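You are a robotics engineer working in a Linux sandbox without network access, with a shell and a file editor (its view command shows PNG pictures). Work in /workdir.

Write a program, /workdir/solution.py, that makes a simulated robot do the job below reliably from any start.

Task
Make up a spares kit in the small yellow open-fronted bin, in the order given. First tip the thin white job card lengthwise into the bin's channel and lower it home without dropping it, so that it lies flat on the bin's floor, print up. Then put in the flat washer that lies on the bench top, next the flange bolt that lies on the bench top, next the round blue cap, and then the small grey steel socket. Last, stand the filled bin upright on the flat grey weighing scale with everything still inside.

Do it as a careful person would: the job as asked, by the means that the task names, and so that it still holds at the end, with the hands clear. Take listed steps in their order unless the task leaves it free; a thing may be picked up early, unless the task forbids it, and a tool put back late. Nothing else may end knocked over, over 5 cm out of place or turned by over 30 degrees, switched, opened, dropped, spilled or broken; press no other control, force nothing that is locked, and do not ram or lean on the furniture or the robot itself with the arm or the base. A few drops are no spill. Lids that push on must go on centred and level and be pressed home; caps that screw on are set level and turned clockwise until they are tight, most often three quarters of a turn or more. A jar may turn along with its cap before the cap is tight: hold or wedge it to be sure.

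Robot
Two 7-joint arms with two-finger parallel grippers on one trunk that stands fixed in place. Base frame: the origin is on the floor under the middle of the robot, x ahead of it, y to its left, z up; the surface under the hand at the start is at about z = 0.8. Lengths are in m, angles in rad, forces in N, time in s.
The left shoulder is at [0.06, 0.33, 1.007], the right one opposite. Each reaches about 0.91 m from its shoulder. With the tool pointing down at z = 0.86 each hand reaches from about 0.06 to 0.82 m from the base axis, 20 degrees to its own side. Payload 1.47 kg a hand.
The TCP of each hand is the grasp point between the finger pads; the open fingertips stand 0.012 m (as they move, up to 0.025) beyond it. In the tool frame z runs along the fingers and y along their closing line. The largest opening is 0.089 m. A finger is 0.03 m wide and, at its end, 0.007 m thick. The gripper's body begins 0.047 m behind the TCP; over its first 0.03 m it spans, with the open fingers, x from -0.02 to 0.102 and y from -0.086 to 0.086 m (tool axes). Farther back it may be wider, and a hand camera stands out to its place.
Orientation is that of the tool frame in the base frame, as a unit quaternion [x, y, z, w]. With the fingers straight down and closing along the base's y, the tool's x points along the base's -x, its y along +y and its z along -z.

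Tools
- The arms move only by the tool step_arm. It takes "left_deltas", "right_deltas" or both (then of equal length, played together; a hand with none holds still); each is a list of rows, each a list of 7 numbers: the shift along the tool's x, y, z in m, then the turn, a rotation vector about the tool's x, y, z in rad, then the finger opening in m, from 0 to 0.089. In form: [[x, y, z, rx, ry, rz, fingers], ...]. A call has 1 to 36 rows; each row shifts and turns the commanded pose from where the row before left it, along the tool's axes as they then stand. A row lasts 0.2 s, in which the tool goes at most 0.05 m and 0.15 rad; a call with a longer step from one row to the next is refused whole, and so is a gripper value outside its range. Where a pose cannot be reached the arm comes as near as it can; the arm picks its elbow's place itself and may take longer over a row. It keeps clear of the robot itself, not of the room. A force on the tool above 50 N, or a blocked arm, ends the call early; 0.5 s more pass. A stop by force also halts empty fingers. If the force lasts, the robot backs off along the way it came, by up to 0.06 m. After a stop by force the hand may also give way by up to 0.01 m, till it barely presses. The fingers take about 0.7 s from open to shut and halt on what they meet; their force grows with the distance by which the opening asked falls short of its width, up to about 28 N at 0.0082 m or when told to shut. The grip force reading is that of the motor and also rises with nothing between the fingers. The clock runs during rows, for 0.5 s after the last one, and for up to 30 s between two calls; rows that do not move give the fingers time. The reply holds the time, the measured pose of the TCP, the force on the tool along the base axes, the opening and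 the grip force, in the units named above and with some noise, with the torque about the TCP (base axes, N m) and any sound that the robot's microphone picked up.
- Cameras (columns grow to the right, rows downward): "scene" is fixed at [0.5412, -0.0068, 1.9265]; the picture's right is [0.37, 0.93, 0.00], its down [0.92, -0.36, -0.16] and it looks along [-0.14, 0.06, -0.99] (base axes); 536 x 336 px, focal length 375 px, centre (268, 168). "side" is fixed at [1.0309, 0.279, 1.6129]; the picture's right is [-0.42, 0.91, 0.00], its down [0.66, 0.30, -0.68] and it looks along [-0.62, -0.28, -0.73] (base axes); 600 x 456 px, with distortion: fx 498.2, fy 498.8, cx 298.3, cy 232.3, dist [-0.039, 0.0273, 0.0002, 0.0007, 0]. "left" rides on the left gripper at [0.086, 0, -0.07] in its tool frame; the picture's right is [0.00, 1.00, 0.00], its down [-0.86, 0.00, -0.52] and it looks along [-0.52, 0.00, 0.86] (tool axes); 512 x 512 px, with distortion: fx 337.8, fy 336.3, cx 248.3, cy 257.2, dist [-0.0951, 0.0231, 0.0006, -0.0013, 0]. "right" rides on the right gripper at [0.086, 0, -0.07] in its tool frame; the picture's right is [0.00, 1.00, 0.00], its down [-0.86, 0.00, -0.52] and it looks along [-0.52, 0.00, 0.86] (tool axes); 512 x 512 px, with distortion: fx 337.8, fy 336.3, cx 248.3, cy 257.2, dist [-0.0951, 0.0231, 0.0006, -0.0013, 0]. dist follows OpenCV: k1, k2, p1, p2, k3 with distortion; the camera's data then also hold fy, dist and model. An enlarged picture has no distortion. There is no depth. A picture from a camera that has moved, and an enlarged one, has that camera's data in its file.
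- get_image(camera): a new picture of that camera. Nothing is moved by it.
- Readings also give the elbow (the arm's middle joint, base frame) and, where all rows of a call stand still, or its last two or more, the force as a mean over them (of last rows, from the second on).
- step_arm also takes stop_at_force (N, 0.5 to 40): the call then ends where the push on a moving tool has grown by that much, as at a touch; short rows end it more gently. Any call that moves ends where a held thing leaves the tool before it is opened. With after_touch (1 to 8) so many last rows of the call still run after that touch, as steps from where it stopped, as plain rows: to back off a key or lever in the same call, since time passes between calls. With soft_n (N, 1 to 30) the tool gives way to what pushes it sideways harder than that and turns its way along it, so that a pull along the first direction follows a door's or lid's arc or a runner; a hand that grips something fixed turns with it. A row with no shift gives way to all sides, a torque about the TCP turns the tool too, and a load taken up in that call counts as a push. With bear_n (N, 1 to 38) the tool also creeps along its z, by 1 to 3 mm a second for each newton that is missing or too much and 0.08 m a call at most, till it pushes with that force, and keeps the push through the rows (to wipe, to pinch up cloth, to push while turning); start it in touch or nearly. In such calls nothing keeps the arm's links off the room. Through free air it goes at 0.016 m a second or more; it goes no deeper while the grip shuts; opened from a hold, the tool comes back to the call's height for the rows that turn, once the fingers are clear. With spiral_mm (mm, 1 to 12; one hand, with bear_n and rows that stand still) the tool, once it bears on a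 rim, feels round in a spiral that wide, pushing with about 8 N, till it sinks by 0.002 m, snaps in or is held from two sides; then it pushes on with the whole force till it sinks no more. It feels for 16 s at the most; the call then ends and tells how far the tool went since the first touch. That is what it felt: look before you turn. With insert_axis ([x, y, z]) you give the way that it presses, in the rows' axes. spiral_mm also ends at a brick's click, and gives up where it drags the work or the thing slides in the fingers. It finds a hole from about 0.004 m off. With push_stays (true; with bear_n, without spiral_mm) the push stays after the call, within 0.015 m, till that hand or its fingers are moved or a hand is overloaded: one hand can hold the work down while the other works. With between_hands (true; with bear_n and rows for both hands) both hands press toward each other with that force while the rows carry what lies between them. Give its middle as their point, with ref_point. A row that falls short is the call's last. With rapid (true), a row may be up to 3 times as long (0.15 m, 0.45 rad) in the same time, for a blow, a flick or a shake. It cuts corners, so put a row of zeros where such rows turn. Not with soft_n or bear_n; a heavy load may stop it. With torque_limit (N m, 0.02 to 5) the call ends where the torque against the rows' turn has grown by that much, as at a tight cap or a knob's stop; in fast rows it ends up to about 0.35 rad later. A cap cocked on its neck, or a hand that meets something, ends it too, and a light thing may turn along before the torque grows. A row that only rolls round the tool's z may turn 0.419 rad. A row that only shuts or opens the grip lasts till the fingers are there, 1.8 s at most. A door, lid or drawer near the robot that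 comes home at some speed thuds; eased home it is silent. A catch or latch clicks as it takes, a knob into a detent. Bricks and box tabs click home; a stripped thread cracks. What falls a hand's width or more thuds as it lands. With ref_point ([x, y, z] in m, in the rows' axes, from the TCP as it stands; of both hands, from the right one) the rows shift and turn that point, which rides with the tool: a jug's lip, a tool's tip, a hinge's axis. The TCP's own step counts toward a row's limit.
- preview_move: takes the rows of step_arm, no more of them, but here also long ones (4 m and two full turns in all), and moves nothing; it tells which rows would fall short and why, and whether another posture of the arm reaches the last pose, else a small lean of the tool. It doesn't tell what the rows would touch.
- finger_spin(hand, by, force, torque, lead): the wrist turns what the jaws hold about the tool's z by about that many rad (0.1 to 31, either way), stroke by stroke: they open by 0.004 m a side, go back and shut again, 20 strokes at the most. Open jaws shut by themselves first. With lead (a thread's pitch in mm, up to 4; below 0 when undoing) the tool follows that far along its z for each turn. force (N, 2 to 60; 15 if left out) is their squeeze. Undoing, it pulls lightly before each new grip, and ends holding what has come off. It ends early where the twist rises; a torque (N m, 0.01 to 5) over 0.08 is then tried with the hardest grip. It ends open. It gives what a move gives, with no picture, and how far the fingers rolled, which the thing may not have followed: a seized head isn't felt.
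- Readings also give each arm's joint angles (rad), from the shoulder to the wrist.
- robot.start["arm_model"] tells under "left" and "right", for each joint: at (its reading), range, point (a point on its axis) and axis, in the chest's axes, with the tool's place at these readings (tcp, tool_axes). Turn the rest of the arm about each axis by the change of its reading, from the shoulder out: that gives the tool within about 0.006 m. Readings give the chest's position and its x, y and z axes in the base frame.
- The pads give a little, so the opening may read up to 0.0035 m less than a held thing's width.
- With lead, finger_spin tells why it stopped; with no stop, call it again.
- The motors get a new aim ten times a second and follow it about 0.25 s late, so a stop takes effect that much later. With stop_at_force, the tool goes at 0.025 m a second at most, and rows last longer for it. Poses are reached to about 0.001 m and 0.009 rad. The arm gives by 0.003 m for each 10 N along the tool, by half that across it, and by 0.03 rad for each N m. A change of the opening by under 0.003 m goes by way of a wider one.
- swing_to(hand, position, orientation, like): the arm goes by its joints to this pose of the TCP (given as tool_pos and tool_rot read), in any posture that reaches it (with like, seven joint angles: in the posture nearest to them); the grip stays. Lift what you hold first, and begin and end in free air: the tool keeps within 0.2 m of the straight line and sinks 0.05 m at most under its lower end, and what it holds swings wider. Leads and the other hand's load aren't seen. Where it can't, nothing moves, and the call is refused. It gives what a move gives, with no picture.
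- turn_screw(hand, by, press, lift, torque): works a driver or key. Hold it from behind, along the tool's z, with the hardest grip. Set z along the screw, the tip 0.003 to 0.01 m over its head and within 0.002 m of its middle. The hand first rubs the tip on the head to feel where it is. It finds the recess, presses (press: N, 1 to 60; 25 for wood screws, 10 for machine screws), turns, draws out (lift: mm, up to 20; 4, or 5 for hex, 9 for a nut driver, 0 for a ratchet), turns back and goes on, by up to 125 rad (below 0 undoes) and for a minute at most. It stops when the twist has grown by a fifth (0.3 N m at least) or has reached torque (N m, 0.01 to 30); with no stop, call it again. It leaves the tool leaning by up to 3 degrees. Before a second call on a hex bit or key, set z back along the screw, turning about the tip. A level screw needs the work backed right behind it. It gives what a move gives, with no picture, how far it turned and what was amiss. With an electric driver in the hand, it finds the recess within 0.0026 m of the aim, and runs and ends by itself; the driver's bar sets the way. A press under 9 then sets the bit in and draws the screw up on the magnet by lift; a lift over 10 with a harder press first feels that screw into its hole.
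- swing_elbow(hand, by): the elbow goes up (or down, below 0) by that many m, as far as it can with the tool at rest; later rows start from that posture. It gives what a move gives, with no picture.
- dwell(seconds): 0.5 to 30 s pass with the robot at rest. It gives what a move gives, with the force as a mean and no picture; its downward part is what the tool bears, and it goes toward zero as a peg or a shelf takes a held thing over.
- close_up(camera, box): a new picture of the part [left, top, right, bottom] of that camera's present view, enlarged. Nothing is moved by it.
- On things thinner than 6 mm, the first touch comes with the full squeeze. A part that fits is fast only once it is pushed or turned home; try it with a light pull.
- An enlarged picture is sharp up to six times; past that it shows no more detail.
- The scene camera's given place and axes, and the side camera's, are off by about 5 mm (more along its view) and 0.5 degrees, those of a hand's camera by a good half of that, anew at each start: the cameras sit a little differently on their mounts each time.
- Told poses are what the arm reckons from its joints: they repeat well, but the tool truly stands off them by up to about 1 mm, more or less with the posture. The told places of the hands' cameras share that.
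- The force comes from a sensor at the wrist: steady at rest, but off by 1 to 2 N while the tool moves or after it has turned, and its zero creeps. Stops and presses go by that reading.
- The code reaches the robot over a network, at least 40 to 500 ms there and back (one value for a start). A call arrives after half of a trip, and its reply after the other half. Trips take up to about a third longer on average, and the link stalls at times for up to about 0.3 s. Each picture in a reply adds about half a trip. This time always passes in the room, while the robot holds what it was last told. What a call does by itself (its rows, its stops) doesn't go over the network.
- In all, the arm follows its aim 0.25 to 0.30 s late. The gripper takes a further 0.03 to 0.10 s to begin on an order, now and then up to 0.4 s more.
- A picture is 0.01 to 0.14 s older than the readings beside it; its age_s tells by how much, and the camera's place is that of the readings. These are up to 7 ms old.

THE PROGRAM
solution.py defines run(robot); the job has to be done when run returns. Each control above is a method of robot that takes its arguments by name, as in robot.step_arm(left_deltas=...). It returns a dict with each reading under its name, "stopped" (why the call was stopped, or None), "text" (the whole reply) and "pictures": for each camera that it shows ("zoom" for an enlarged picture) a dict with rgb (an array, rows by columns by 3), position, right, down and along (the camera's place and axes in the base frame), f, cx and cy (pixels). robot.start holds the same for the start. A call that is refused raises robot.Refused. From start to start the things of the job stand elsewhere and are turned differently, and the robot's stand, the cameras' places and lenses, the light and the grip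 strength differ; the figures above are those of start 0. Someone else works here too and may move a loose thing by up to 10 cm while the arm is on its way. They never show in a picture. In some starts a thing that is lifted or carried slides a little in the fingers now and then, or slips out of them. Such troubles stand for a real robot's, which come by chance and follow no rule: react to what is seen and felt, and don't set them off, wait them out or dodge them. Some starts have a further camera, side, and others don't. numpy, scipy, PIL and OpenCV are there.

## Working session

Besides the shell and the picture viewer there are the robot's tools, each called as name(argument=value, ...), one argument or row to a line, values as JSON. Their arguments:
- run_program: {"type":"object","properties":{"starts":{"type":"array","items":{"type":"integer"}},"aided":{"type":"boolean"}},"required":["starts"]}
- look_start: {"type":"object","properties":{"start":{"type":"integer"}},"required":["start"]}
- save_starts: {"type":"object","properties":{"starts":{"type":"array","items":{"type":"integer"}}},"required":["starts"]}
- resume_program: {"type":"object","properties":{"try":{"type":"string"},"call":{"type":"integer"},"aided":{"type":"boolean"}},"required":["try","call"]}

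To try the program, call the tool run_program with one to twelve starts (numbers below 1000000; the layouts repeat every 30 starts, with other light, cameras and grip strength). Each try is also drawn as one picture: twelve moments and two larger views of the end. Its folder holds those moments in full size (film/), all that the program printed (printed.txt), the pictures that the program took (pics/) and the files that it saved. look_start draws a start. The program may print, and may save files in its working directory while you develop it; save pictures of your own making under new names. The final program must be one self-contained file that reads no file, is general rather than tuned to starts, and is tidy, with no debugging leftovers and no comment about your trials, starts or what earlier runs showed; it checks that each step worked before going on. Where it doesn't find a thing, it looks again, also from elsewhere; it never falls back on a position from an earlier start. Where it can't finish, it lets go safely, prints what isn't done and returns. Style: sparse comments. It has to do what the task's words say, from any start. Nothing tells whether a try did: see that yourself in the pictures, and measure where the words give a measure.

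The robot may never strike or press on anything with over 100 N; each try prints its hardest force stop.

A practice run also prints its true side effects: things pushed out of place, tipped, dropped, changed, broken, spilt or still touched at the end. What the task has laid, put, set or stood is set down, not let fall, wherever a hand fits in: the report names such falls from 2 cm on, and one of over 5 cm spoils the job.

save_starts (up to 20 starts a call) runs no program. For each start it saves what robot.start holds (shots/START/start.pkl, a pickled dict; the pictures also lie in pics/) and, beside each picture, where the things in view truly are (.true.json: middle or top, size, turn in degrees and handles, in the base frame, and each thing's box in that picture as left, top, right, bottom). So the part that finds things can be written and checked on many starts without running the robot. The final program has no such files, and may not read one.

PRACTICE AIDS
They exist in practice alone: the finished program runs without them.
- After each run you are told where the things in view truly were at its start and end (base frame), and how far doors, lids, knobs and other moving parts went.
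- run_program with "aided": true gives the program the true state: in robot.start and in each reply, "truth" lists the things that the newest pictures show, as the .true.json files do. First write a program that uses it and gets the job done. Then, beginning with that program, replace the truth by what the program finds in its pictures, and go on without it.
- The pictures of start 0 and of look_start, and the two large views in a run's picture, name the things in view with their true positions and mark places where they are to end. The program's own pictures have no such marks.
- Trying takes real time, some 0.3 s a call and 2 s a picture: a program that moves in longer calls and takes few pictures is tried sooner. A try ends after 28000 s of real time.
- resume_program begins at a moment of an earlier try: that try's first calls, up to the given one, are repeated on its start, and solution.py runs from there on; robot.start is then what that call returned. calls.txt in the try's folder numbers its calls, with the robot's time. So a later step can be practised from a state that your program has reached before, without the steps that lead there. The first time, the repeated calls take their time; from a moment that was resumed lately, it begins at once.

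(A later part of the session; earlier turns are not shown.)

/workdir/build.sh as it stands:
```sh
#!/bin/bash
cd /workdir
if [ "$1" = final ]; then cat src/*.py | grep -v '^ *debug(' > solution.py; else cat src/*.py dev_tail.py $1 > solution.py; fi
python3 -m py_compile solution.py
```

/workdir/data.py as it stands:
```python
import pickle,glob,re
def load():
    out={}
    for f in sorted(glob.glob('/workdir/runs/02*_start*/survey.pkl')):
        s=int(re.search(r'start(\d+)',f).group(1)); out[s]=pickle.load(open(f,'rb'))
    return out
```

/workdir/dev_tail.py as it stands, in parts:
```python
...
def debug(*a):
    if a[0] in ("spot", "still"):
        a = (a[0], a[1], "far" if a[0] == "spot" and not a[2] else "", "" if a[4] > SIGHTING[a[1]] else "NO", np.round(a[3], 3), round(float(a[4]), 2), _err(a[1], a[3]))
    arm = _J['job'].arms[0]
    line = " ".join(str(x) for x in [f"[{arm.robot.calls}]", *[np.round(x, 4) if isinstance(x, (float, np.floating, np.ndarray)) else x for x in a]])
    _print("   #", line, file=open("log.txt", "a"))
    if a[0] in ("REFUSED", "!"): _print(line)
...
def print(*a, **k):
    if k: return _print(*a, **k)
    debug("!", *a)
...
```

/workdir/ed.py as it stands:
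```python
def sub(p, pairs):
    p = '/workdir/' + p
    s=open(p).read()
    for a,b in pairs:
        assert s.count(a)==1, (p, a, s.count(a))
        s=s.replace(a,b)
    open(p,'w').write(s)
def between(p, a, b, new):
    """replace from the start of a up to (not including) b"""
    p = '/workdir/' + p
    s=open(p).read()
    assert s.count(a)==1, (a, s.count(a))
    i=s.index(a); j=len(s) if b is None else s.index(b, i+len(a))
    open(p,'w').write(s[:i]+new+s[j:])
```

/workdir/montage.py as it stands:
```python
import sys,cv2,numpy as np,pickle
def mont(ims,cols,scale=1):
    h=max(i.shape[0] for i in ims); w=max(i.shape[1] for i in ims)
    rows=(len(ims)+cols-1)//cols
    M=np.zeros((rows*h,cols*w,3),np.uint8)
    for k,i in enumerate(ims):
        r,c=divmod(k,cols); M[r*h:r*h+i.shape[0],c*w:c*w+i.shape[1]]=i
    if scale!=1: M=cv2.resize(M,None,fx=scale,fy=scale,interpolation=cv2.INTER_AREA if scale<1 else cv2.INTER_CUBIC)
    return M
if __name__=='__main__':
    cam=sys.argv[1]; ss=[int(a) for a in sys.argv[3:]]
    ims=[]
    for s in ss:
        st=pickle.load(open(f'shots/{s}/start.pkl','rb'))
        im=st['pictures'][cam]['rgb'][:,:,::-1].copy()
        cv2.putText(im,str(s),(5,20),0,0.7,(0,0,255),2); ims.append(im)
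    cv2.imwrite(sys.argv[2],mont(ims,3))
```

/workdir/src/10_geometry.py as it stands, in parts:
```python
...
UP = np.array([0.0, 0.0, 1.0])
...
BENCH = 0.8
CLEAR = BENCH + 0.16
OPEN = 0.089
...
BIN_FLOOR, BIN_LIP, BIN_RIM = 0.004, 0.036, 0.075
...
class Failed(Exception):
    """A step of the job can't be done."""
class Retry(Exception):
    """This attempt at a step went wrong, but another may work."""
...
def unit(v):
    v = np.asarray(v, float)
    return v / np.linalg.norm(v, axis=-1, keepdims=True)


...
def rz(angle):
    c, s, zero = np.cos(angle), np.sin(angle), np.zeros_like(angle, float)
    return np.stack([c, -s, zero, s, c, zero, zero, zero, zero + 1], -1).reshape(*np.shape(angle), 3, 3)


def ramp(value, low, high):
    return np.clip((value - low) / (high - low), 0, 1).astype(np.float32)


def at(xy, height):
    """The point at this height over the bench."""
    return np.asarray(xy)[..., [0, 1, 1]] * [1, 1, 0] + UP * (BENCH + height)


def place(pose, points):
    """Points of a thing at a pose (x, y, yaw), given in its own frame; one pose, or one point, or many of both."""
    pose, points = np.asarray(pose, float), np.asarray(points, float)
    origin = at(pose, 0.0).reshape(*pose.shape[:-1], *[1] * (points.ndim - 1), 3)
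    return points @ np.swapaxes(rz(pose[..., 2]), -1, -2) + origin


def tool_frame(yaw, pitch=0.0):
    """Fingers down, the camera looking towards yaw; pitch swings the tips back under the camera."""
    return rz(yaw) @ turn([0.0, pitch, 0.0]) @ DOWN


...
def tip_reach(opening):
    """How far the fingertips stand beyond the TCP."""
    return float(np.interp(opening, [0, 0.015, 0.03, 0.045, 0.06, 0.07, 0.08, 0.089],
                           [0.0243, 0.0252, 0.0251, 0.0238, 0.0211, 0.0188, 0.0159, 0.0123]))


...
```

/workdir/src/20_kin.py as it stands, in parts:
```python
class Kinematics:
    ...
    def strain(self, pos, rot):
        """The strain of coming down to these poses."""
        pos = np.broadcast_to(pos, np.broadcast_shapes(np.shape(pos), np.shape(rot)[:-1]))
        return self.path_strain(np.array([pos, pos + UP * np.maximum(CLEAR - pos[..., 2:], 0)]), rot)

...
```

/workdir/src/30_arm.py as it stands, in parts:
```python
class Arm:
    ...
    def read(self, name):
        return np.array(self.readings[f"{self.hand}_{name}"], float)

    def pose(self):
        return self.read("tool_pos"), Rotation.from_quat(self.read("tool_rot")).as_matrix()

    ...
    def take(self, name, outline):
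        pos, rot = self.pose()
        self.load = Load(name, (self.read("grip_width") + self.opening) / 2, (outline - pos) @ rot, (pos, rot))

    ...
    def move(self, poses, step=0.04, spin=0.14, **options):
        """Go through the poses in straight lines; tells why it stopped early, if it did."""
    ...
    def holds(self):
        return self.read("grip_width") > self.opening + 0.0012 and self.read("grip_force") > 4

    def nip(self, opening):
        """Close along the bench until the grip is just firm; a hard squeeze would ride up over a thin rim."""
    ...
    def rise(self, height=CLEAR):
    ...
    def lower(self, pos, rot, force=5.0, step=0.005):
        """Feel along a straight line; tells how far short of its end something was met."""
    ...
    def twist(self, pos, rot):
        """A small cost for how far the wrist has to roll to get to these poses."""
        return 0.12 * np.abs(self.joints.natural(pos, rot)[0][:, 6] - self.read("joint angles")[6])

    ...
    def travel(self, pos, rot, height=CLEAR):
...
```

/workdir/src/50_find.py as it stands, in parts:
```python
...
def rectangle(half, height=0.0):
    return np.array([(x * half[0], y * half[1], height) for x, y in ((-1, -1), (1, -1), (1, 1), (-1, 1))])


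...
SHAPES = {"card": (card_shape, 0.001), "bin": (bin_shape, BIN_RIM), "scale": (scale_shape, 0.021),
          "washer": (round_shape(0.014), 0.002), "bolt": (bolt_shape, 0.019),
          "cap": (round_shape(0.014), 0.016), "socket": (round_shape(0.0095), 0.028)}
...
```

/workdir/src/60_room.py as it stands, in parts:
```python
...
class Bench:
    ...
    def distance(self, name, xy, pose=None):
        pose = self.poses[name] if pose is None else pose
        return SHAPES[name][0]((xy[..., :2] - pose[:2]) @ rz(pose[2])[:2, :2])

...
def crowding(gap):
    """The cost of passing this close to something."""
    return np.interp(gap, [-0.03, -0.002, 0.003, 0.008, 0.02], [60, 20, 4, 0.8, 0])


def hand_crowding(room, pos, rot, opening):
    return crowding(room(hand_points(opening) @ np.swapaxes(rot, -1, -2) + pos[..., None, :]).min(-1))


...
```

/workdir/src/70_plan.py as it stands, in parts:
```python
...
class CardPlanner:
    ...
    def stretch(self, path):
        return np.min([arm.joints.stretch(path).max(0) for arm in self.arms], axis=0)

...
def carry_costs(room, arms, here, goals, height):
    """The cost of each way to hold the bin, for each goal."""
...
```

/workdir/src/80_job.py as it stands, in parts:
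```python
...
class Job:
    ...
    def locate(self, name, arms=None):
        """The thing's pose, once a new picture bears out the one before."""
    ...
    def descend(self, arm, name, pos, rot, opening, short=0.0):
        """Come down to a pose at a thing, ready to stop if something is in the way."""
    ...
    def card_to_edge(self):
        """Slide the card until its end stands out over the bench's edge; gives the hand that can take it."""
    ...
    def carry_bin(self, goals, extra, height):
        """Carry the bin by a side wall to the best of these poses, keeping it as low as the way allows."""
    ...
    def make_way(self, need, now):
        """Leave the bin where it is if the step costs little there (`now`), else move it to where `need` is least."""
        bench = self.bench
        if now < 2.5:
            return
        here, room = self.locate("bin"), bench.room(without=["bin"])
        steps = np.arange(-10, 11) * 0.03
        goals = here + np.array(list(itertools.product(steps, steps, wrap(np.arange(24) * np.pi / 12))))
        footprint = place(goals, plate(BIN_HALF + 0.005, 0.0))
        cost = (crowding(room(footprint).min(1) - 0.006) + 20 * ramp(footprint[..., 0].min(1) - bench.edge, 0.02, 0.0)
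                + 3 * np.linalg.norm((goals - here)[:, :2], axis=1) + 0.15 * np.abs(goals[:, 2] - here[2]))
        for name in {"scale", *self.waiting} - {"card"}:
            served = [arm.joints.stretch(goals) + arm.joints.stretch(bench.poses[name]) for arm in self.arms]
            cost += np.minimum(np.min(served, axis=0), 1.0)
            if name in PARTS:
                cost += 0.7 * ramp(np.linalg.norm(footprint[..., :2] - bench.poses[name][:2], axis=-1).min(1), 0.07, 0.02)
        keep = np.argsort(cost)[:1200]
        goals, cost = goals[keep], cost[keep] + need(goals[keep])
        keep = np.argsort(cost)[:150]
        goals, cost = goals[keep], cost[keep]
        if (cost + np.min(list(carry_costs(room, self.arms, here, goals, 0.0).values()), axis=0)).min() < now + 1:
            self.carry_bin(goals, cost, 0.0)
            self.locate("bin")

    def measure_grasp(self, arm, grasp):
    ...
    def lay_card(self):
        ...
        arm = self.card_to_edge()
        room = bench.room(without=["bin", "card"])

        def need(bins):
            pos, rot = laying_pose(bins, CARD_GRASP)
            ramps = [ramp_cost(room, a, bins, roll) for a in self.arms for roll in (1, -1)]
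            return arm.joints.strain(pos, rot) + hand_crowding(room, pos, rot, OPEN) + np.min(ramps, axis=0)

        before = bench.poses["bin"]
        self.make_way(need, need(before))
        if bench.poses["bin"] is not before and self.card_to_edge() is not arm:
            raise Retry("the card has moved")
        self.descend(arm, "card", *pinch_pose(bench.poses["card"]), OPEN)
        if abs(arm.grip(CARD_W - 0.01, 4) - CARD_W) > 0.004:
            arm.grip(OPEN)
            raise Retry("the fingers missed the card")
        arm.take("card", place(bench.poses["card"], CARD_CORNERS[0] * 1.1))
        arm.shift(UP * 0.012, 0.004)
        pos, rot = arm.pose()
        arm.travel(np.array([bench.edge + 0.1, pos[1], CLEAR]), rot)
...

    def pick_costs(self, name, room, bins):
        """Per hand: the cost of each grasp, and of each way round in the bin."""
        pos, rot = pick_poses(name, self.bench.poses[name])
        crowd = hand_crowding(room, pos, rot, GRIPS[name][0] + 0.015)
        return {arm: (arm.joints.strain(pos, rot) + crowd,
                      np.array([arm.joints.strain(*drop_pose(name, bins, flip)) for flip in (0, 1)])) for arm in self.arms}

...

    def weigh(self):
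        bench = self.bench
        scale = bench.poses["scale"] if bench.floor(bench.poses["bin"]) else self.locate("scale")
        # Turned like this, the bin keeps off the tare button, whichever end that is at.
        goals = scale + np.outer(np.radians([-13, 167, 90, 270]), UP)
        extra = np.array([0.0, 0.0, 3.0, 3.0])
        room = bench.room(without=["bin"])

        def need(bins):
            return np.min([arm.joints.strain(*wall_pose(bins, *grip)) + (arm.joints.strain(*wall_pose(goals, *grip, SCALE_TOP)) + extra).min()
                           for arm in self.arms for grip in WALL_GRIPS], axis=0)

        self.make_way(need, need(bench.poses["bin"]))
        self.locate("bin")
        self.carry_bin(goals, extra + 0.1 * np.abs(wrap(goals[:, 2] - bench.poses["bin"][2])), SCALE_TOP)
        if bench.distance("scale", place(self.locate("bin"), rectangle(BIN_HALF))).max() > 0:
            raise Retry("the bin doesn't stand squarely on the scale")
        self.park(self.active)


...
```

```bash
cd /workdir; awk '/put_part socket/,0' runs/028_start36/log.txt | cut -c1-110 | head -50; grep -h "still scale" runs/028*/log.txt; python3 - <<'EOF'
import json,glob
for s in range(30):
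    T=json.load(open(f'/workdir/shots/{s}/pics/000_scene.true.json'))['things']
    import numpy as np
    o=[]
    for t in T:
        if t['name'] in('washer','flange bolt','new breather cap','socket','job card') :
            c=np.array(t.get('centre') or t.get('middle'))
            r=min(np.hypot(c[0]-.06,c[1]-y) for y in(.33,-.33))
            if r>.6: o.append((t['name'],c[:2].tolist(),round(r,3)))
    if o: print(s,o)
EOF
```

```text
   # [250] @ 250 put_part socket
251 465 step_arm l 15 [0.6962 0.5188 0.9597] y-158 [-0.15  0.53 -0.18  1.4   0.09  1.02  0.05] [ 0.4 -0.4  0. 
252 466 step_arm l 1 [0.6951 0.5198 0.9235] y-158 [-0.14  0.55 -0.18  1.48  0.09  0.92  0.05] [-0.2  0.  -0.6]
   # [253] spot socket   [0.73  0.535 0.   ] 0.69 err [1 0]
254 467 step_arm l 2 [0.6951 0.5201 0.9612] y-158 [-0.14  0.52 -0.19  1.41  0.09  1.01  0.06] [-0.2 -0.5 -0.6]
255 471 step_arm l 15 [0.5722 0.0735 1.0117] y157 [ 0.32  0.17  0.16  1.76 -0.05  1.01  0.1 ] [ 0.1 -0.1 -0.1]
   # [256] spot bin   [0.594 0.064 2.798] 0.96 err [1 0] 0d
257 474 step_arm l 1 [0.572  0.0734 1.0116] y157 [ 0.32  0.17  0.16  1.76 -0.05  1.01  0.1 ] [ 0.3 -0.1 -0.2] 
258 477 step_arm l 15 [0.551  0.0794 0.9601] y-109 [ 0.46  0.28  0.02  1.7  -0.01  1.16  1.71] [-0.2 -0.3 -0.3
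259 478 step_arm l 1 [0.5505 0.0792 0.9326] y-110 [ 0.45  0.3   0.02  1.76 -0.    1.08  1.7 ] [ 0.  -0.5 -0.2]
   # [260] still bin   [0.596 0.064 2.799] 0.9 err [2 1] 0d
261 482 step_arm l 13 [0.5503 0.0788 0.8712] y-110 [ 0.46  0.37  0.02  1.85 -0.01  0.93  1.71] [0.1 0.2 0. ] 0
262 483 step_arm l 2 [0.5501 0.0789 0.8712] y-109 [ 0.46  0.37  0.02  1.85 -0.01  0.93  1.71] [-0.5  0.4  0. ]
263 484 step_arm l 2 [0.5499 0.079  0.8809] y-109 [ 0.46  0.35  0.02  1.84 -0.01  0.95  1.71] [ 0.2  0.4 -1.9]
264 486 step_arm l 4 [0.5568 0.0905 0.8827] y-125 [ 0.41  0.35  0.05  1.83 -0.02  0.96  1.43] [-0.1  0.3 -2.3]
265 486 step_arm l 1 [0.5553 0.0896 0.884 ] y-124 [ 0.4   0.35  0.05  1.84 -0.01  0.95  1.43] [ 0.2 -0.2 -1.6]
266 489 step_arm l 13 [0.5562 0.0899 0.8716] y-125 [ 0.41  0.37  0.05  1.85 -0.02  0.92  1.43] [-0.4 -0.3 -0.5
267 490 step_arm l 6 [0.5563 0.0898 0.8714] y-125 [ 0.41  0.37  0.05  1.85 -0.02  0.92  1.43] [-0.1 -0.5  0.3]
268 491 step_arm l 2 [0.5563 0.0901 0.8714] y-125 [ 0.41  0.37  0.05  1.84 -0.02  0.94  1.43] [ 0.1 -0.4 -0.1]
269 493 step_arm l 5 [0.5555 0.0902 0.9595] y-125 [ 0.41  0.28  0.05  1.71 -0.02  1.16  1.42] [-0.1 -0.4 -0.1]
   # [269] carry_bin left [0.5942 0.0636 2.5362]
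270 495 step_arm l 4 [0.5776 0.0475 1.0112] y-135 [ 0.52  0.35  0.07  1.48 -0.23  1.28  1.44] [ 0.3 -0.3 -0.1]
   # [271]   ~ washer [0.626, 0.091, 0.805] -> [0.633, 0.081, 0.805] 40.0 0
   # [271]   ~ cap [0.587, 0.103, 0.812] -> [0.598, 0.103, 0.812] 34.0 0
   # [271] spot bin   [0.596 0.064 2.531] 0.89 err [2 1] -0d
272 499 step_arm l 15 [0.7041 0.5069 0.9593] y-135 [-0.12  0.57 -0.16  1.34 -0.02  1.07  0.54] [ 0.2 -0.5  0. 
273 501 step_arm l 1 [0.7034 0.5089 0.9255] y-135 [-0.13  0.59 -0.16  1.4  -0.02  0.98  0.54] [ 0.1 -0.2 -0.2]
   # [274] spot socket   [0.73  0.535 0.   ] 0.64 err [1 0]
275 503 step_arm l 6 [0.7033 0.509  1.0398] y-135 [-0.14  0.57 -0.16  1.1  -0.01  1.3   0.52] [ 0.5  0.2 -0.1]
276 507 step_arm l 16 [0.2501 0.6185 1.1213] y138 [-0.36 -0.49 -0.46  2.   -0.21  1.59 -1.5 ] [ 0.4 -0.1  0.3]
277 509 swing_to l 0 [0.2498 0.6205 1.1199] y137 [-0.94 -0.43 -0.04  2.02 -0.02  1.55 -1.72] [ 0.  -0.1  0.4] 
278 510 step_arm r 1 [ 0.2502 -0.6201  1.1202] y-137 [-0.93 -0.43 -0.05  2.02 -0.02  1.55 -1.71] [-2.6  0.5 -0
279 516 step_arm r 36 [0.5589 0.1196 1.0168] y-69 [ 0.59  1.04  0.78  0.38 -0.67  1.81 -1.08] [-1.4 -0.3 -0.4]
280 517 step_arm r 2 [0.5578 0.1202 1.0159] y-68 [ 0.62  1.06  0.75  0.33 -0.66  1.83 -1.1 ] [-1.6  0.2 -0.7] 
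   # [280] REFUSED swing_to it found no way there; nothing moved
281 519 swing_el r 0 [0.5576 0.1204 1.0162] y-68 [ 0.58  1.02  0.74  0.43 -0.63  1.79 -1.08] [-1.6  0.  -0.7] 
282 520 step_arm r 14 [0.5579 0.1213 1.016 ] y-68 [ 0.59  1.03  0.73  0.41 -0.63  1.79 -1.09] [-1.7  0.1 -0.9]
   # [282] REFUSED swing_to it found no way there; nothing moved
283 521 swing_el r 0 [0.5578 0.1213 1.0158] y-68 [ 0.59  1.03  0.73  0.41 -0.62  1.79 -1.09] [-1.9  0.2 -0.9] 
284 522 step_arm r 14 [0.5572 0.1203 1.0186] y-68 [ 0.59  1.01  0.7   0.42 -0.6   1.79 -1.09] [-1.6  0.2 -0.7]
   # [284] REFUSED swing_to it found no way there; nothing moved
285 523 swing_el r 0 [0.5567 0.1204 1.0189] y-68 [ 0.59  1.01  0.69  0.43 -0.58  1.79 -1.09] [-1.6  0.1 -0.7] 
   # [285] ! Trying again: the right hand can't get where it should.
   # [285] @ 285 put_part socket
286 524 step_arm r 2 [0.5558 0.1195 1.0225] y-68 [ 0.6   1.01  0.68  0.4  -0.58  1.8  -1.1 ] [-1.6  0.4 -0.8] 
287 525 step_arm r 1 [0.5548 0.1183 1.0257] y-68 [ 0.6   1.01  0.68  0.4  -0.58  1.81 -1.1 ] [-1.7  0.2 -0.8] 
288 526 step_arm r 1 [0.5544 0.1173 1.0282] y-68 [ 0.6   1.    0.67  0.39 -0.57  1.81 -1.1 ] [-1.7  0.4 -0.8] 
289 527 step_arm r 1 [0.5535 0.1176 1.0308] y-69 [ 0.6   1.    0.65  0.4  -0.55  1.81 -1.09] [-1.6  0.2 -0.9] 
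290 528 step_arm r 1 [0.5533 0.1163 1.0326] y-69 [ 0.61  1.    0.64  0.39 -0.54  1.81 -1.1 ] [-1.6  0.1 -1. ] 
   # [290] ! Stopped: the right hand can't rise. Not done: the socket, weighing the bin.
   # [318] still scale   [ 0.466 -0.149  0.489] 0.88 err [1 0] 1d
   # [245] still scale   [ 0.423 -0.207  0.873] 0.81 err [0 2] 0d
   # [256] still scale   [ 0.432 -0.209  2.862] 0.73 err [0 0] -1d
   # [304] still scale   [ 0.511 -0.282  2.094] 0.81 err [-1  1] -1d
   # [269] still scale   [ 0.419 -0.088  1.676] 0.86 err [0 0] -1d
4 [('socket', [0.663, 0.45], np.float64(0.615))]
6 [('new breather cap', [0.681, 0.232], np.float64(0.629)), ('socket', [0.729, 0.535], np.float64(0.7))]
7 [('new breather cap', [0.664, 0.177], np.float64(0.623)), ('socket', [0.68, 0.28], np.float64(0.622))]
8 [('socket', [0.704, 0.145], np.float64(0.67))]
14 [('flange bolt', [0.61, 0.065], np.float64(0.611)), ('socket', [0.685, 0.077], np.float64(0.674))]
15 [('new breather cap', [0.642, 0.161], np.float64(0.606))]
20 [('socket', [0.663, 0.101], np.float64(0.645))]
22 [('new breather cap', [0.681, 0.301], np.float64(0.622))]
26 [('new breather cap', [0.68, 0.321], np.float64(0.62))]
```

```bash
cd /workdir; for d in runs/028*; do echo $d $(grep "set at\|held 0" $d/log.txt | awk '{printf "%s ", $NF}') '|' $(grep "card in bin" $d/log.txt | sed 's/.*card in bin//' | tr -s ' '); done; grep -h " NO " runs/028*/log.txt | cut -c1-100; grep -h "spot bolt" runs/02[78]*/log.txt | awk '{print $NF}' | tr '\n' ' '; grep -h "left the tool" runs/028*/log.txt | cut -c1-50 | head
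```

```text
runs/028_start31 0.0292 0.0002 0.0101 0.0004 0.0268 0.0002 0.0187 -0.0002 | [-0.0008 0.019 -0.0029 0.3319] 1.0 [ 0.0002 0.0754 -0.001 -0.0133] 0.9362
runs/028_start32 0.0292 -0.0008 0.0099 -0.0007 0.0272 -0.0 0.0167 0.0015 | [-0. 0.0168 0.0023 0.3411] 1.0 [-0.0003 0.0763 0. 0.0112] 1.0
runs/028_start34 0.0295 0.0002 0.0099 -0.0001 0.0267 -0.0003 0.0167 -0.0002 | [ 0.0006 0.0175 -0.0103 0.3462] 1.0 [-0.0013 0.0762 0.0012 0.0241] 0.8737
runs/028_start35 0.0296 0.0002 0.01 0.0004 0.0276 0.0002 0.0196 0.0 | [ 0.0011 0.0167 -0. 0.3361] 1.0 [0.0019 0.0764 0.0007 0.022 ] 0.9247
runs/028_start36 0.029 0.0005 0.0099 0.0004 0.0277 0.0007 | [-0.0009 0.0187 0.004 0.3297] 1.0 [0.0019 0.0762 0.0006 0.0012] 0.9574
runs/028_start37 0.0299 0.0002 0.01 0.0005 0.0272 -0.0002 0.0196 0.0003 | [-0.0008 0.0173 0.0031 0.3409] 0.9908 [-0.0016 0.0754 -0.0018 0.0014] 0.9255
   # [177] spot washer  NO [0.602 0.079 0.   ] 0.5 err [1 0]
   # [109] still bin  NO [ 0.474  0.022 -0.061] 0.52 err [-2 -3] -0d
   # [152] still bin  NO [0.463 0.114 0.411] 0.5 err [ 2 -4] 1d
   # [50] spot card  NO [0.579 0.427 0.175] 0.0 err [-77  93] 17d
   # [50] spot card  NO [ 0.417  0.364 -0.128] 0.0 err [-239   30] -0d
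   # [150] still bin  NO [0.597 0.07  2.798] 0.55 err [2 3] -1d
-2d -2d 3d -2d -3d -1d -3d 0d 0d -2d 0d -1d -1d -1d -3d 1d 1d 0d 0d 0d -3d 0d 
```

```bash
cd /workdir; grep -l "\[50\] spot card  NO" runs/028*/log.txt; awk '/put_card/,/card in bin/' runs/028_start36/log.txt | grep '#' | grep -v still| cut -c1-110 | head -24; grep -B1 -A6 "\[177\] spot washer" runs/028_start31/log.txt | grep '#' | cut -c1-100
```

```text
runs/028_start36/log.txt
   # [33] @ 33 put_card
   # [36] spot card   [ 0.637  0.414 -0.035] 0.95 err [0 1] 0d
   # [47] drag_card left [ 0.3795  0.4937 -0.0349]
   # [50]   ~ card [0.637, 0.413, 0.8] -> [0.656, 0.334, 0.8] -7.0 0
   # [50] spot card  NO [0.579 0.427 0.175] 0.0 err [-77  93] 17d
   # [50] spot card  NO [ 0.417  0.364 -0.128] 0.0 err [-239   30] -0d
   # [54] spot card   [ 0.656  0.334 -0.132] 0.92 err [0 0] -1d
   # [56] spot card   [ 0.656  0.334 -0.129] 0.91 err [0 0] -0d
   # [65] drag_card left [ 0.3795  0.4745 -0.1289]
   # [68]   ~ card [0.656, 0.334, 0.8] -> [0.572, 0.379, 0.8] -7.0 0
   # [68] spot card   [ 0.573  0.378 -0.129] 0.9 err [ 1 -1] -0d
   # [77] drag_card left [ 0.3795  0.4779 -0.1293]
   # [80]   ~ card [0.572, 0.379, 0.8] -> [0.487, 0.428, 0.8] -8.0 0
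   # [80] spot card   [ 0.487  0.427 -0.143] 0.89 err [ 0 -1] -0d
   # [89] drag_card left [ 0.3795  0.4674 -0.1426]
   # [92]   ~ card [0.487, 0.428, 0.8] -> [0.392, 0.466, 0.8] -8.0 0
   # [92] spot card   [ 0.393  0.466 -0.148] 0.93 err [1 0] -0d
   # [101] drag_card left [ 0.3795  0.4657 -0.1477]
   # [104]   ~ card [0.392, 0.466, 0.8] -> [0.382, 0.466, 0.8] -8.0 0
   # [104] spot card   [ 0.383  0.465 -0.149] 0.93 err [ 1 -1] -1d
   # [106] spot bin   [0.655 0.129 1.228] 0.89 err [ 2 -1] -1d
   # [118] carry_bin left [0.595  0.0687 2.7987]
   # [120]   ~ bin [0.655, 0.129, 0.837] -> [0.596, 0.069, 0.837] 161.0 0
   # [120] spot bin   [0.597 0.069 2.802] 0.89 err [2 1] -0d
   # [177] spot washer  NO [0.602 0.079 0.   ] 0.5 err [1 0]
   # [177] spot washer   [0.602 0.079 0.   ] 0.51 err [1 0]
   # [181] spot washer   [0.601 0.079 0.   ] 0.85 err [0 0]
```

```bash
cd /workdir; python3 - <<'EOF'
from ed import *
between('src/30_arm.py', "    def rise(self", "    def lower(self", '''    def rise(self, height=CLEAR):
        """Straight up; if that fails, away from the wrist's stop and from the end of the arm's reach."""
        for attempt in range(5):
            pos, rot = self.pose()
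            if pos[2] > height - 0.003:
                return
            roll, out = self.read("joint angles")[6], (pos - self.joints.points[0]) * [1, 1, 0]
            if attempt > 1 and abs(roll) > self.joints.high[6] - 0.05:
                rot = rot @ rz(-np.copysign(0.2, roll))
            if attempt > 1 and np.linalg.norm(out) > 0.6:
                pos -= 0.03 * unit(out)
            self.move([(at(pos, height - BENCH), rot)], 0.02)
        raise Failed(f"the {self.hand} hand can't rise")

''')
between('src/70_plan.py', "# Per part: its width", None, '''# A part's width, the fingertips' height over its base, the grip's place along it, half its size, its place in the bin.
Grip = collections.namedtuple("Grip", "width tips along half spot")
GRIPS = {"washer": Grip(0.027, 0.0, 0.0, (0.016, 0.016), (-0.020, -0.035)),
         "bolt": Grip(0.010, 0.0015, -0.008, (0.03, 0.012), (0.005, 0.016)),
         "cap": Grip(0.028, 0.004, 0.0, (0.016, 0.016), (0.020, -0.034)),
         "socket": Grip(0.0185, 0.014, 0.0, (0.012, 0.012), (-0.021, -0.003))}


def pick_poses(name, pose, lean=0.0):
    """All the ways to take a part with the tool leaning that much about the closing line."""
    grip = GRIPS[name]
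    rot = tool_frame(pose[2] + (np.array([0, np.pi]) if name == "bolt" else np.arange(24) * np.pi / 12), lean)
    corner = np.array([np.sign(lean) * -0.015, 0.0, tip_reach(grip.width)])
    pos = place(pose, [grip.along, 0.0, grip.tips]) - rot @ corner
    return pos + rot @ corner * [1, 1, 0] * (0.3 if name == "washer" else 0.6) * abs(np.sign(lean)), rot


def drop_pose(name, bins, flip):
    grip = GRIPS[name]
    return place(bins, [*grip.spot, BIN_FLOOR + grip.tips + tip_reach(grip.width)]), tool_frame(bins[..., 2] + flip * np.pi)
''')
EOF
python3 - <<'EOF'
from lib import *
for lean in (0.35,-0.35):
    rot=tool_frame(0.0,lean); print(rot.round(2))
    for x in (-.015,.015): print(lean,x,(rot@[x,0,.025]).round(4))
EOF
```

```text
[[-0.94  0.   -0.34]
 [ 0.    1.    0.  ]
 [ 0.34  0.   -0.94]]
0.35 -0.015 [ 0.0055  0.     -0.0286]
0.35 0.015 [-0.0227  0.     -0.0183]
[[-0.94  0.    0.34]
 [ 0.    1.    0.  ]
 [-0.34  0.   -0.94]]
-0.35 -0.015 [ 0.0227  0.     -0.0183]
-0.35 0.015 [-0.0055  0.     -0.0286]
```

```bash
cd /workdir; python3 - <<'EOF'
from ed import *
between('src/70_plan.py', "    corner = np.array([np.sign(lean)", "\n\ndef drop_pose", '''    contact = np.array([-0.011 * np.sign(lean), 0.0, tip_reach(grip.width)])
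    return place(pose, [grip.along, 0.0, grip.tips + 0.004 * abs(lean)]) - rot @ contact, rot
''')
J='src/80_job.py'
between(J, "    def pick_costs(", "    def weigh(", '''    def pick_up(self, arm, name, pos, rot):
        grip = GRIPS[name]
        low = grip.tips < 0.003
        self.descend(arm, name, pos, rot, grip.width + 0.015, 0.004 * low)
        if low:
            arm.lower(pos - UP * 0.006, rot, 2.0, 0.001)
        if name == "washer":
            arm.nip(grip.width + 0.001)
        else:
            arm.shift(UP * grip.tips * low)
            arm.grip(grip.width - 0.009, 3)
        debug(name, "held", float(arm.read("grip_width")))
        if not arm.holds() or not -0.004 < arm.read("grip_width") - grip.width < (0.011 if name == "bolt" else 0.004):
            arm.grip(grip.width + 0.015)
            raise Retry(f"the fingers missed the {name}")
        arm.take(name, place(self.bench.poses[name], np.vstack([rectangle(grip.half, z) for z in (0, SHAPES[name][1])])))
        arm.shift(UP * 0.01, 0.004)

    def set_down(self, arm, pos, rot):
        """Lower the held part until it touches, and leave it there."""
        if not arm.lower(pos - UP * 0.012, rot, 2.0, 0.0015):
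            raise Retry(f"nothing is under the {arm.load.name}")
        debug(arm.load.name, "set at", arm.pose()[0][2] - pos[2])
        arm.shift(UP * 0.0007)
        arm.grip(arm.read("grip_width") + 0.008, 2)
        arm.shift(UP * 0.02, 0.006)
        arm.rise(BENCH + 0.125)

    def fetch(self, name):
        """Take a part that is awkward to reach with the tool leaning, and stand it somewhere handier."""
        bench, pose = self.bench, self.bench.poses[name]
        room, options = bench.room(without=[name]), []
        for arm, lean in itertools.product(self.arms, (-0.6, -0.4, -0.2, 0.0, 0.2, 0.4, 0.6)):
            pos, rot = pick_poses(name, pose, lean)
            cost = arm.joints.strain(pos, rot) + hand_crowding(room, pos, rot, GRIPS[name].width + 0.015) + 3 * abs(lean)
            options.append((cost.min(), arm, pos[cost.argmin()], rot[cost.argmin()]))
        cost, arm, pos, rot = min(options, key=lambda o: o[0])
        if cost > 50:
            raise Failed(f"the {name} is out of reach")
        shifts = np.array([(x, y, 0.0) for x in np.arange(-12, 13) * 0.02 for y in np.arange(-12, 13) * 0.02])
        spots = at(pose + shifts, 0.0)
        cost = (arm.joints.strain(pos + shifts, rot) + hand_crowding(room, pos + shifts, rot, OPEN)
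                + arm.joints.stretch(spots + 0.05 * unit(spots - arm.joints.points[0])) + 3 * crowding(room(spots) - 0.035)
                + 20 * ramp(spots[:, 0] - bench.edge, 0.08, 0.04) + 3 * np.linalg.norm(shifts, axis=1))
        shift = shifts[cost.argmin()]
        self.pick_up(arm, name, pos, rot)
        arm.travel(pos + shift + UP * 0.015, rot)
        self.set_down(arm, pos + shift, rot)
        bench.poses[name] = pose + shift

    def pick_costs(self, name, room, bins):
        """Per hand: the cost of each grasp, and of each way round in the bin."""
        pos, rot = pick_poses(name, self.bench.poses[name])
        crowd = hand_crowding(room, pos, rot, GRIPS[name].width + 0.015)
        return {arm: (arm.joints.strain(pos, rot) + crowd,
                      np.array([arm.joints.strain(*drop_pose(name, bins, flip)) for flip in (0, 1)])) for arm in self.arms}

    def put_part(self, name):
        bench = self.bench

        def least(room, bins):
            return np.min([pick.min() + drop.min(0) for pick, drop in self.pick_costs(name, room, bins).values()], axis=0)

        def need(bins):
            gap = np.array([bench.distance("bin", bench.poses[name], pose) for pose in bins])
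            return least(bench.room(without=[name, "bin"]), bins) + 5 * ramp(gap, 0.075, 0.03)

        pos, rot = pick_poses(name, self.locate(name))
        if min(arm.joints.strain(pos, rot).min() for arm in self.arms) > 4:
            self.fetch(name)
            self.locate(name)
        if self.make_way(need, least(bench.room(without=[name]), bench.poses["bin"])):
            self.locate(name)
        pos, rot = pick_poses(name, bench.poses[name])
        options = []
        for arm, (pick, drop) in self.pick_costs(name, bench.room(without=[name]), bench.poses["bin"]).items():
            cost = pick + (drop if name == "bolt" else drop.min()) + (arm is not self.active) + arm.twist(pos, rot)
            i = cost.argmin()
            options.append((cost[i], arm, i, i if name == "bolt" else drop.argmin()))
        cost, arm, i, flip = min(options, key=lambda o: o[0])
        if cost > 100:
            raise Retry(f"no hand reaches both the {name} and the bin")
        self.pick_up(arm, name, pos[i], rot[i])
        pos, rot = drop_pose(name, self.locate("bin", [arm]), flip)
        self.descend(arm, "bin", pos, rot, arm.opening, 0.012)
        self.set_down(arm, pos, rot)
        del bench.poses[name]
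        self.locate("bin")
        self.waiting.remove(name)

''')
sub(J, [('''        if now < 2.5:
            return
''','''        if now < 2.5:
            return False
'''),
('''        goals, cost = goals[keep], cost[keep] + need(goals[keep])
''','''        goals, left = goals[keep], need(goals[keep])
        cost = cost[keep] + np.where(left < now - 1.5, left, np.inf)
'''),
('''        if (cost + np.min(list(carry_costs(room, self.arms, here, goals, 0.0).values()), axis=0)).min() < now + 1:
            self.carry_bin(goals, cost, 0.0)
            self.locate("bin")
''','''        if (cost + np.min(list(carry_costs(room, self.arms, here, goals, 0.0).values()), axis=0)).min() > now + 1:
            return False
        self.carry_bin(goals, cost, 0.0)
        self.locate("bin")
        return True
'''),
('''        before = bench.poses["bin"]
        self.make_way(need, need(before))
        if bench.poses["bin"] is not before and self.card_to_edge() is not arm:
''','''        if self.make_way(need, need(bench.poses["bin"])) and self.card_to_edge() is not arm:
''')])
EOF
./build.sh
```

```text
(no output)
```

run_program(
  starts=[36,38,39,40,41,42],
  aided=true,
)

```text
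start 36: the program ran to its end; ended at 540 s after 303 calls; force stops 0; side effects: none; picture: runs/029_start36/film.png
truly, at the start (base frame, m): job card middle [0.637, 0.413, 0.8], turned -2.0 degrees; small bolt bin top [0.653, 0.13, 0.804], turned 71.0 degrees; washer middle [0.466, 0.07, 0.801], turned -103.0 degrees; flange bolt middle [0.43, 0.254, 0.808], turned -8.0 degrees; new breather cap middle [0.681, 0.232, 0.808], turned 69.0 degrees; socket middle [0.729, 0.535, 0.814], turned -158.0 degrees; small bolt bin middle [0.655, 0.129, 0.837], turned 71.0 degrees; bench scale middle [0.498, -0.268, 0.809], turned -15.0 degrees
truly, at the end (base frame, m): job card middle [0.493, -0.28, 0.822], turned -117.0 degrees; small bolt bin top [0.497, -0.27, 0.822], turned 153.0 degrees; washer middle [0.532, -0.246, 0.823], turned 48.0 degrees; flange bolt middle [0.48, -0.276, 0.83], turned 63.0 degrees; new breather cap middle [0.498, -0.23, 0.83], turned 42.0 degrees; socket middle [0.519, -0.276, 0.836], turned -87.0 degrees; small bolt bin middle [0.498, -0.268, 0.855], turned 153.0 degrees; bench scale middle [0.498, -0.268, 0.809], turned -15.0 degrees
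truly, parts that move: bench scale tare button slides from 0 (shut) to 2 (open) mm: -0 at the start, -0 to -0 on the way, -0 at the end; left bench drawer slides from 0 (shut) to 380 (open) mm: 0 at the start, 0 to 0 on the way, 0 at the end

start 38: the program ran to its end; ended at 428 s after 218 calls; force stops 0; side effects: none; picture: runs/029_start38/film.png
truly, at the start (base frame, m): job card middle [0.395, 0.119, 0.8], turned 0.0 degrees; small bolt bin top [0.593, 0.038, 0.804], turned -163.0 degrees; washer middle [0.431, 0.01, 0.801], turned -152.0 degrees; flange bolt middle [0.418, -0.135, 0.808], turned 142.0 degrees; new breather cap middle [0.507, 0.212, 0.808], turned 26.0 degrees; socket middle [0.704, 0.145, 0.814], turned 148.0 degrees; small bolt bin middle [0.592, 0.04, 0.837], turned -163.0 degrees; bench scale middle [0.515, -0.3, 0.809], turned -74.0 degrees; bench scale tare button middle [0.448, -0.377, 0.819], slid to -0.0 (shut 0.0, open 0.002); rubber stamp middle [0.68, -0.269, 0.839], turned -90.0 degrees
truly, at the end (base frame, m): job card middle [0.528, -0.296, 0.822], turned 3.0 degrees; small bolt bin top [0.518, -0.3, 0.822], turned -87.0 degrees; washer middle [0.482, -0.283, 0.823], turned -28.0 degrees; flange bolt middle [0.532, -0.312, 0.83], turned -177.0 degrees; new breather cap middle [0.483, -0.321, 0.83], turned 104.0 degrees; socket middle [0.514, -0.281, 0.836], turned -147.0 degrees; small bolt bin middle [0.516, -0.3, 0.855], turned -87.0 degrees; bench scale middle [0.515, -0.3, 0.809], turned -74.0 degrees; bench scale tare button middle [0.448, -0.377, 0.819], slid to -0.0 (shut 0.0, open 0.002)
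truly, parts that move: bench scale tare button slides from 0 (shut) to 2 (open) mm: -0 at the start, -0 to -0 on the way, -0 at the end; nutrunner trigger slides from 0 (shut) to 4 (open) mm: -0 at the start, -0 to -0 on the way, -0 at the end; left bench drawer slides from 0 (shut) to 380 (open) mm: 0 at the start, 0 to 0 on the way, 0 at the end

start 39: the program ran to its end; ended at 514 s after 288 calls; force stops 0; side effects: none; picture: runs/029_start39/film.png
truly, at the start (base frame, m): job card middle [0.464, 0.342, 0.8], turned -162.0 degrees; small bolt bin top [0.508, 0.065, 0.804], turned 112.0 degrees; washer middle [0.371, 0.186, 0.801], turned -96.0 degrees; flange bolt middle [0.484, -0.129, 0.808], turned -74.0 degrees; new breather cap middle [0.604, 0.184, 0.808], turned 22.0 degrees; socket middle [0.585, 0.281, 0.814], turned 66.0 degrees; small bolt bin middle [0.51, 0.066, 0.837], turned 112.0 degrees; bench scale middle [0.418, -0.348, 0.809], turned -158.0 degrees; bench scale tare button middle [0.335, -0.289, 0.819], slid to -0.0 (shut 0.0, open 0.002); rubber stamp middle [0.589, -0.3, 0.839], turned -90.0 degrees; sponge middle [0.7, 0.0, 0.816]
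truly, at the end (base frame, m): job card middle [0.419, -0.36, 0.822], turned 99.0 degrees; small bolt bin top [0.418, -0.349, 0.822], turned -171.0 degrees; washer middle [0.431, -0.31, 0.823], turned 8.0 degrees; flange bolt middle [0.406, -0.364, 0.83], turned 98.0 degrees; new breather cap middle [0.394, -0.317, 0.83], turned 45.0 degrees; socket middle [0.439, -0.342, 0.836], turned 106.0 degrees; small bolt bin middle [0.417, -0.347, 0.855], turned -171.0 degrees; bench scale middle [0.418, -0.348, 0.809], turned -158.0 degrees
truly, parts that move: bench scale tare button slides from 0 (shut) to 2 (open) mm: -0 at the start, -0 to -0 on the way, -0 at the end; nutrunner trigger slides from 0 (shut) to 4 (open) mm: -0 at the start, -0 to -0 on the way, -0 at the end; left bench drawer slides from 0 (shut) to 380 (open) mm: 0 at the start, 0 to 0 on the way, 0 at the end

start 40: the program ran to its end; ended at 585 s after 308 calls; force stops 0; side effects: none; picture: runs/029_start40/film.png
truly, at the start (base frame, m): job card middle [0.375, 0.568, 0.8], turned -64.0 degrees; small bolt bin top [0.599, 0.24, 0.804], turned 173.0 degrees; washer middle [0.319, 0.315, 0.801], turned 74.0 degrees; flange bolt middle [0.296, 0.154, 0.808], turned 72.0 degrees; new breather cap middle [0.407, 0.312, 0.808], turned -60.0 degrees; socket middle [0.626, 0.374, 0.814], turned 34.0 degrees; small bolt bin middle [0.599, 0.242, 0.837], turned 173.0 degrees; bench scale middle [0.397, -0.058, 0.809], turned 88.0 degrees; bench scale tare button middle [0.485, -0.007, 0.819], slid to -0.0 (shut 0.0, open 0.002)
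truly, at the end (base frame, m): job card middle [0.41, -0.061, 0.822], turned -15.0 degrees; small bolt bin top [0.4, -0.059, 0.822], turned -105.0 degrees; washer middle [0.368, -0.03, 0.823], turned -135.0 degrees; flange bolt middle [0.41, -0.074, 0.83], turned 165.0 degrees; new breather cap middle [0.361, -0.067, 0.83], turned -1.0 degrees; socket middle [0.401, -0.035, 0.836], turned 91.0 degrees; small bolt bin middle [0.398, -0.058, 0.855], turned -105.0 degrees; bench scale middle [0.397, -0.058, 0.809], turned 88.0 degrees
truly, parts that move: bench scale tare button slides from 0 (shut) to 2 (open) mm: -0 at the start, -0 to -0 on the way, -0 at the end; nutrunner trigger slides from 0 (shut) to 4 (open) mm: -0 at the start, -0 to -0 on the way, -0 at the end; left bench drawer slides from 0 (shut) to 380 (open) mm: 0 at the start, 0 to 0 on the way, 0 at the end

start 41: the program ran to its end; ended at 599 s after 298 calls; force stops 0; side effects: none; picture: runs/029_start41/film.png
truly, at the start (base frame, m): job card middle [0.443, 0.349, 0.8], turned -162.0 degrees; small bolt bin top [0.607, 0.11, 0.804], turned -126.0 degrees; washer middle [0.265, 0.158, 0.801], turned 147.0 degrees; flange bolt middle [0.316, 0.212, 0.808], turned 82.0 degrees; new breather cap middle [0.372, 0.153, 0.808], turned -150.0 degrees; socket middle [0.484, 0.46, 0.814], turned 141.0 degrees; small bolt bin middle [0.605, 0.111, 0.837], turned -126.0 degrees; bench scale middle [0.451, -0.307, 0.809], turned -173.0 degrees; sponge middle [0.65, -0.05, 0.816]; rubber stamp middle [0.58, -0.205, 0.839], turned -90.0 degrees; bench scale tare button middle [0.386, -0.228, 0.819], slid to -0.0 (shut 0.0, open 0.002); bronze bush middle [0.778, 0.045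, 0.815], turned -90.0 degrees; bronze bush middle [0.786, -0.01, 0.815], turned -90.0 degrees; bronze bush middle [0.77, 0.1, 0.815], turned -90.0 degrees; ink pad middle [0.72, -0.23, 0.808], turned -90.0 degrees; front right nut middle [0.784, 0.228, 0.929], turned -90.0 degrees
truly, at the end (base frame, m): job card middle [0.45, -0.32, 0.822], turned 83.0 degrees; small bolt bin top [0.451, -0.31, 0.822], turned 173.0 degrees; washer middle [0.477, -0.276, 0.823], turned 96.0 degrees; flange bolt middle [0.436, -0.322, 0.83], turned 82.0 degrees; new breather cap middle [0.435, -0.272, 0.83], turned 173.0 degrees; socket middle [0.473, -0.308, 0.836], turned 53.0 degrees; small bolt bin middle [0.452, -0.308, 0.855], turned 173.0 degrees; bench scale middle [0.451, -0.307, 0.809], turned -173.0 degrees; nutrunner trigger middle [0.644, -0.51, 1.003], slid to -0.0 (shut 0.0, open 0.004); main battery pack middle [0.67, -0.51, 1.112], turned -90.0 degrees
truly, parts that move: bench scale tare button slides from 0 (shut) to 2 (open) mm: -0 at the start, -0 to -0 on the way, -0 at the end; nutrunner trigger slides from 0 (shut) to 4 (open) mm: -0 at the start, -0 to -0 on the way, -0 at the end; left bench drawer slides from 0 (shut) to 380 (open) mm: 0 at the start, 0 to 0 on the way, 0 at the end

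start 42: the program ran to its end; ended at 583 s after 300 calls; force stops 0; side effects: none; picture: runs/029_start42/film.png
truly, at the start (base frame, m): job card middle [0.519, 0.407, 0.8], turned 57.0 degrees; small bolt bin top [0.57, 0.0, 0.804], turned 180.0 degrees; washer middle [0.589, 0.154, 0.801], turned -83.0 degrees; flange bolt middle [0.326, 0.117, 0.808], turned -35.0 degrees; new breather cap middle [0.468, 0.075, 0.808], turned -179.0 degrees; socket middle [0.629, 0.235, 0.814], turned 106.0 degrees; small bolt bin middle [0.57, 0.002, 0.837], turned 180.0 degrees; bench scale middle [0.405, -0.351, 0.809], turned -85.0 degrees; bench scale tare button middle [0.324, -0.413, 0.819], slid to -0.0 (shut 0.0, open 0.002)
truly, at the end (base frame, m): job card middle [0.419, -0.352, 0.822], turned -7.0 degrees; small bolt bin top [0.408, -0.351, 0.822], turned -97.0 degrees; washer middle [0.375, -0.326, 0.823], turned -1.0 degrees; flange bolt middle [0.421, -0.367, 0.83], turned 173.0 degrees; new breather cap middle [0.369, -0.366, 0.83], turned 38.0 degrees; socket middle [0.406, -0.331, 0.836], turned 82.0 degrees; small bolt bin middle [0.406, -0.351, 0.855], turned -97.0 degrees; bench scale middle [0.405, -0.351, 0.809], turned -85.0 degrees; bench scale tare button middle [0.324, -0.413, 0.819], slid to -0.0 (shut 0.0, open 0.002)
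truly, parts that move: bench scale tare button slides from 0 (shut) to 2 (open) mm: -0 at the start, -0 to -0 on the way, -0 at the end; left bench drawer slides from 0 (shut) to 380 (open) mm: 0 at the start, 0 to 0 on the way, 0 at the end
```

```bash
cd /workdir; cp -r src src_029; cat > chk.sh <<'EOF'
#!/bin/bash
for d in runs/$1*; do echo "${d#runs/} carry:$(grep -c carry_bin $d/log.txt) drag:$(grep -c drag_card $d/log.txt) turn:$(grep -c turn_card $d/log.txt) |" $(grep "set at\|held 0" $d/log.txt | awk '{printf "%.1f ", $NF*1000}') '|' $(grep "card in bin" $d/log.txt | sed 's/.*card in bin//' | tr -d '[]' | awk '{printf "(%.0f %.2f s%.2f) ", $2*1000, $4, $5}'); grep " NO " $d/log.txt | awk '{ for(i=1;i<=NF;i++) if($i=="err") s=$(i-1); if (!($3=="still" && $4=="bin" && s>0.45)) print}' | cut -c4-100 | head -${2:-4}; done
EOF
chmod +x chk.sh; ./chk.sh 029
```

```text
029_start36 carry:2 drag:3 turn:0 | 29.0 0.2 9.9 1.1 27.7 -2.2 19.1 -4.8 16.8 -0.4 | (17 0.34 s1.00) (76 0.01 s0.98)
029_start38 carry:1 drag:0 turn:0 | 25.9 0.5 10.0 0.1 27.8 0.6 17.0 1.6 | (19 0.33 s1.00) (76 -0.01 s0.95)
029_start39 carry:2 drag:2 turn:1 | 26.0 -0.1 9.9 -1.4 27.6 0.4 19.2 -0.5 | (18 0.33 s0.99) (76 -0.01 s0.96)
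029_start40 carry:2 drag:2 turn:3 | 30.1 0.4 10.1 0.4 27.2 -0.2 19.3 1.3 | (16 0.34 s1.00) (75 -0.01 s0.92)
# [50] spot card  NO [ 0.314  0.552 -0.865] 0.28 err [ 23 -28] 0d
029_start41 carry:2 drag:3 turn:1 | 29.3 0.1 9.9 0.0 26.8 0.1 16.7 -0.8 | (17 0.34 s1.00) (76 0.01 s0.93)
029_start42 carry:2 drag:2 turn:2 | 29.7 0.2 9.9 0.2 27.5 -0.3 16.7 -0.6 | (18 0.34 s1.00) (76 -0.00 s0.97)
```

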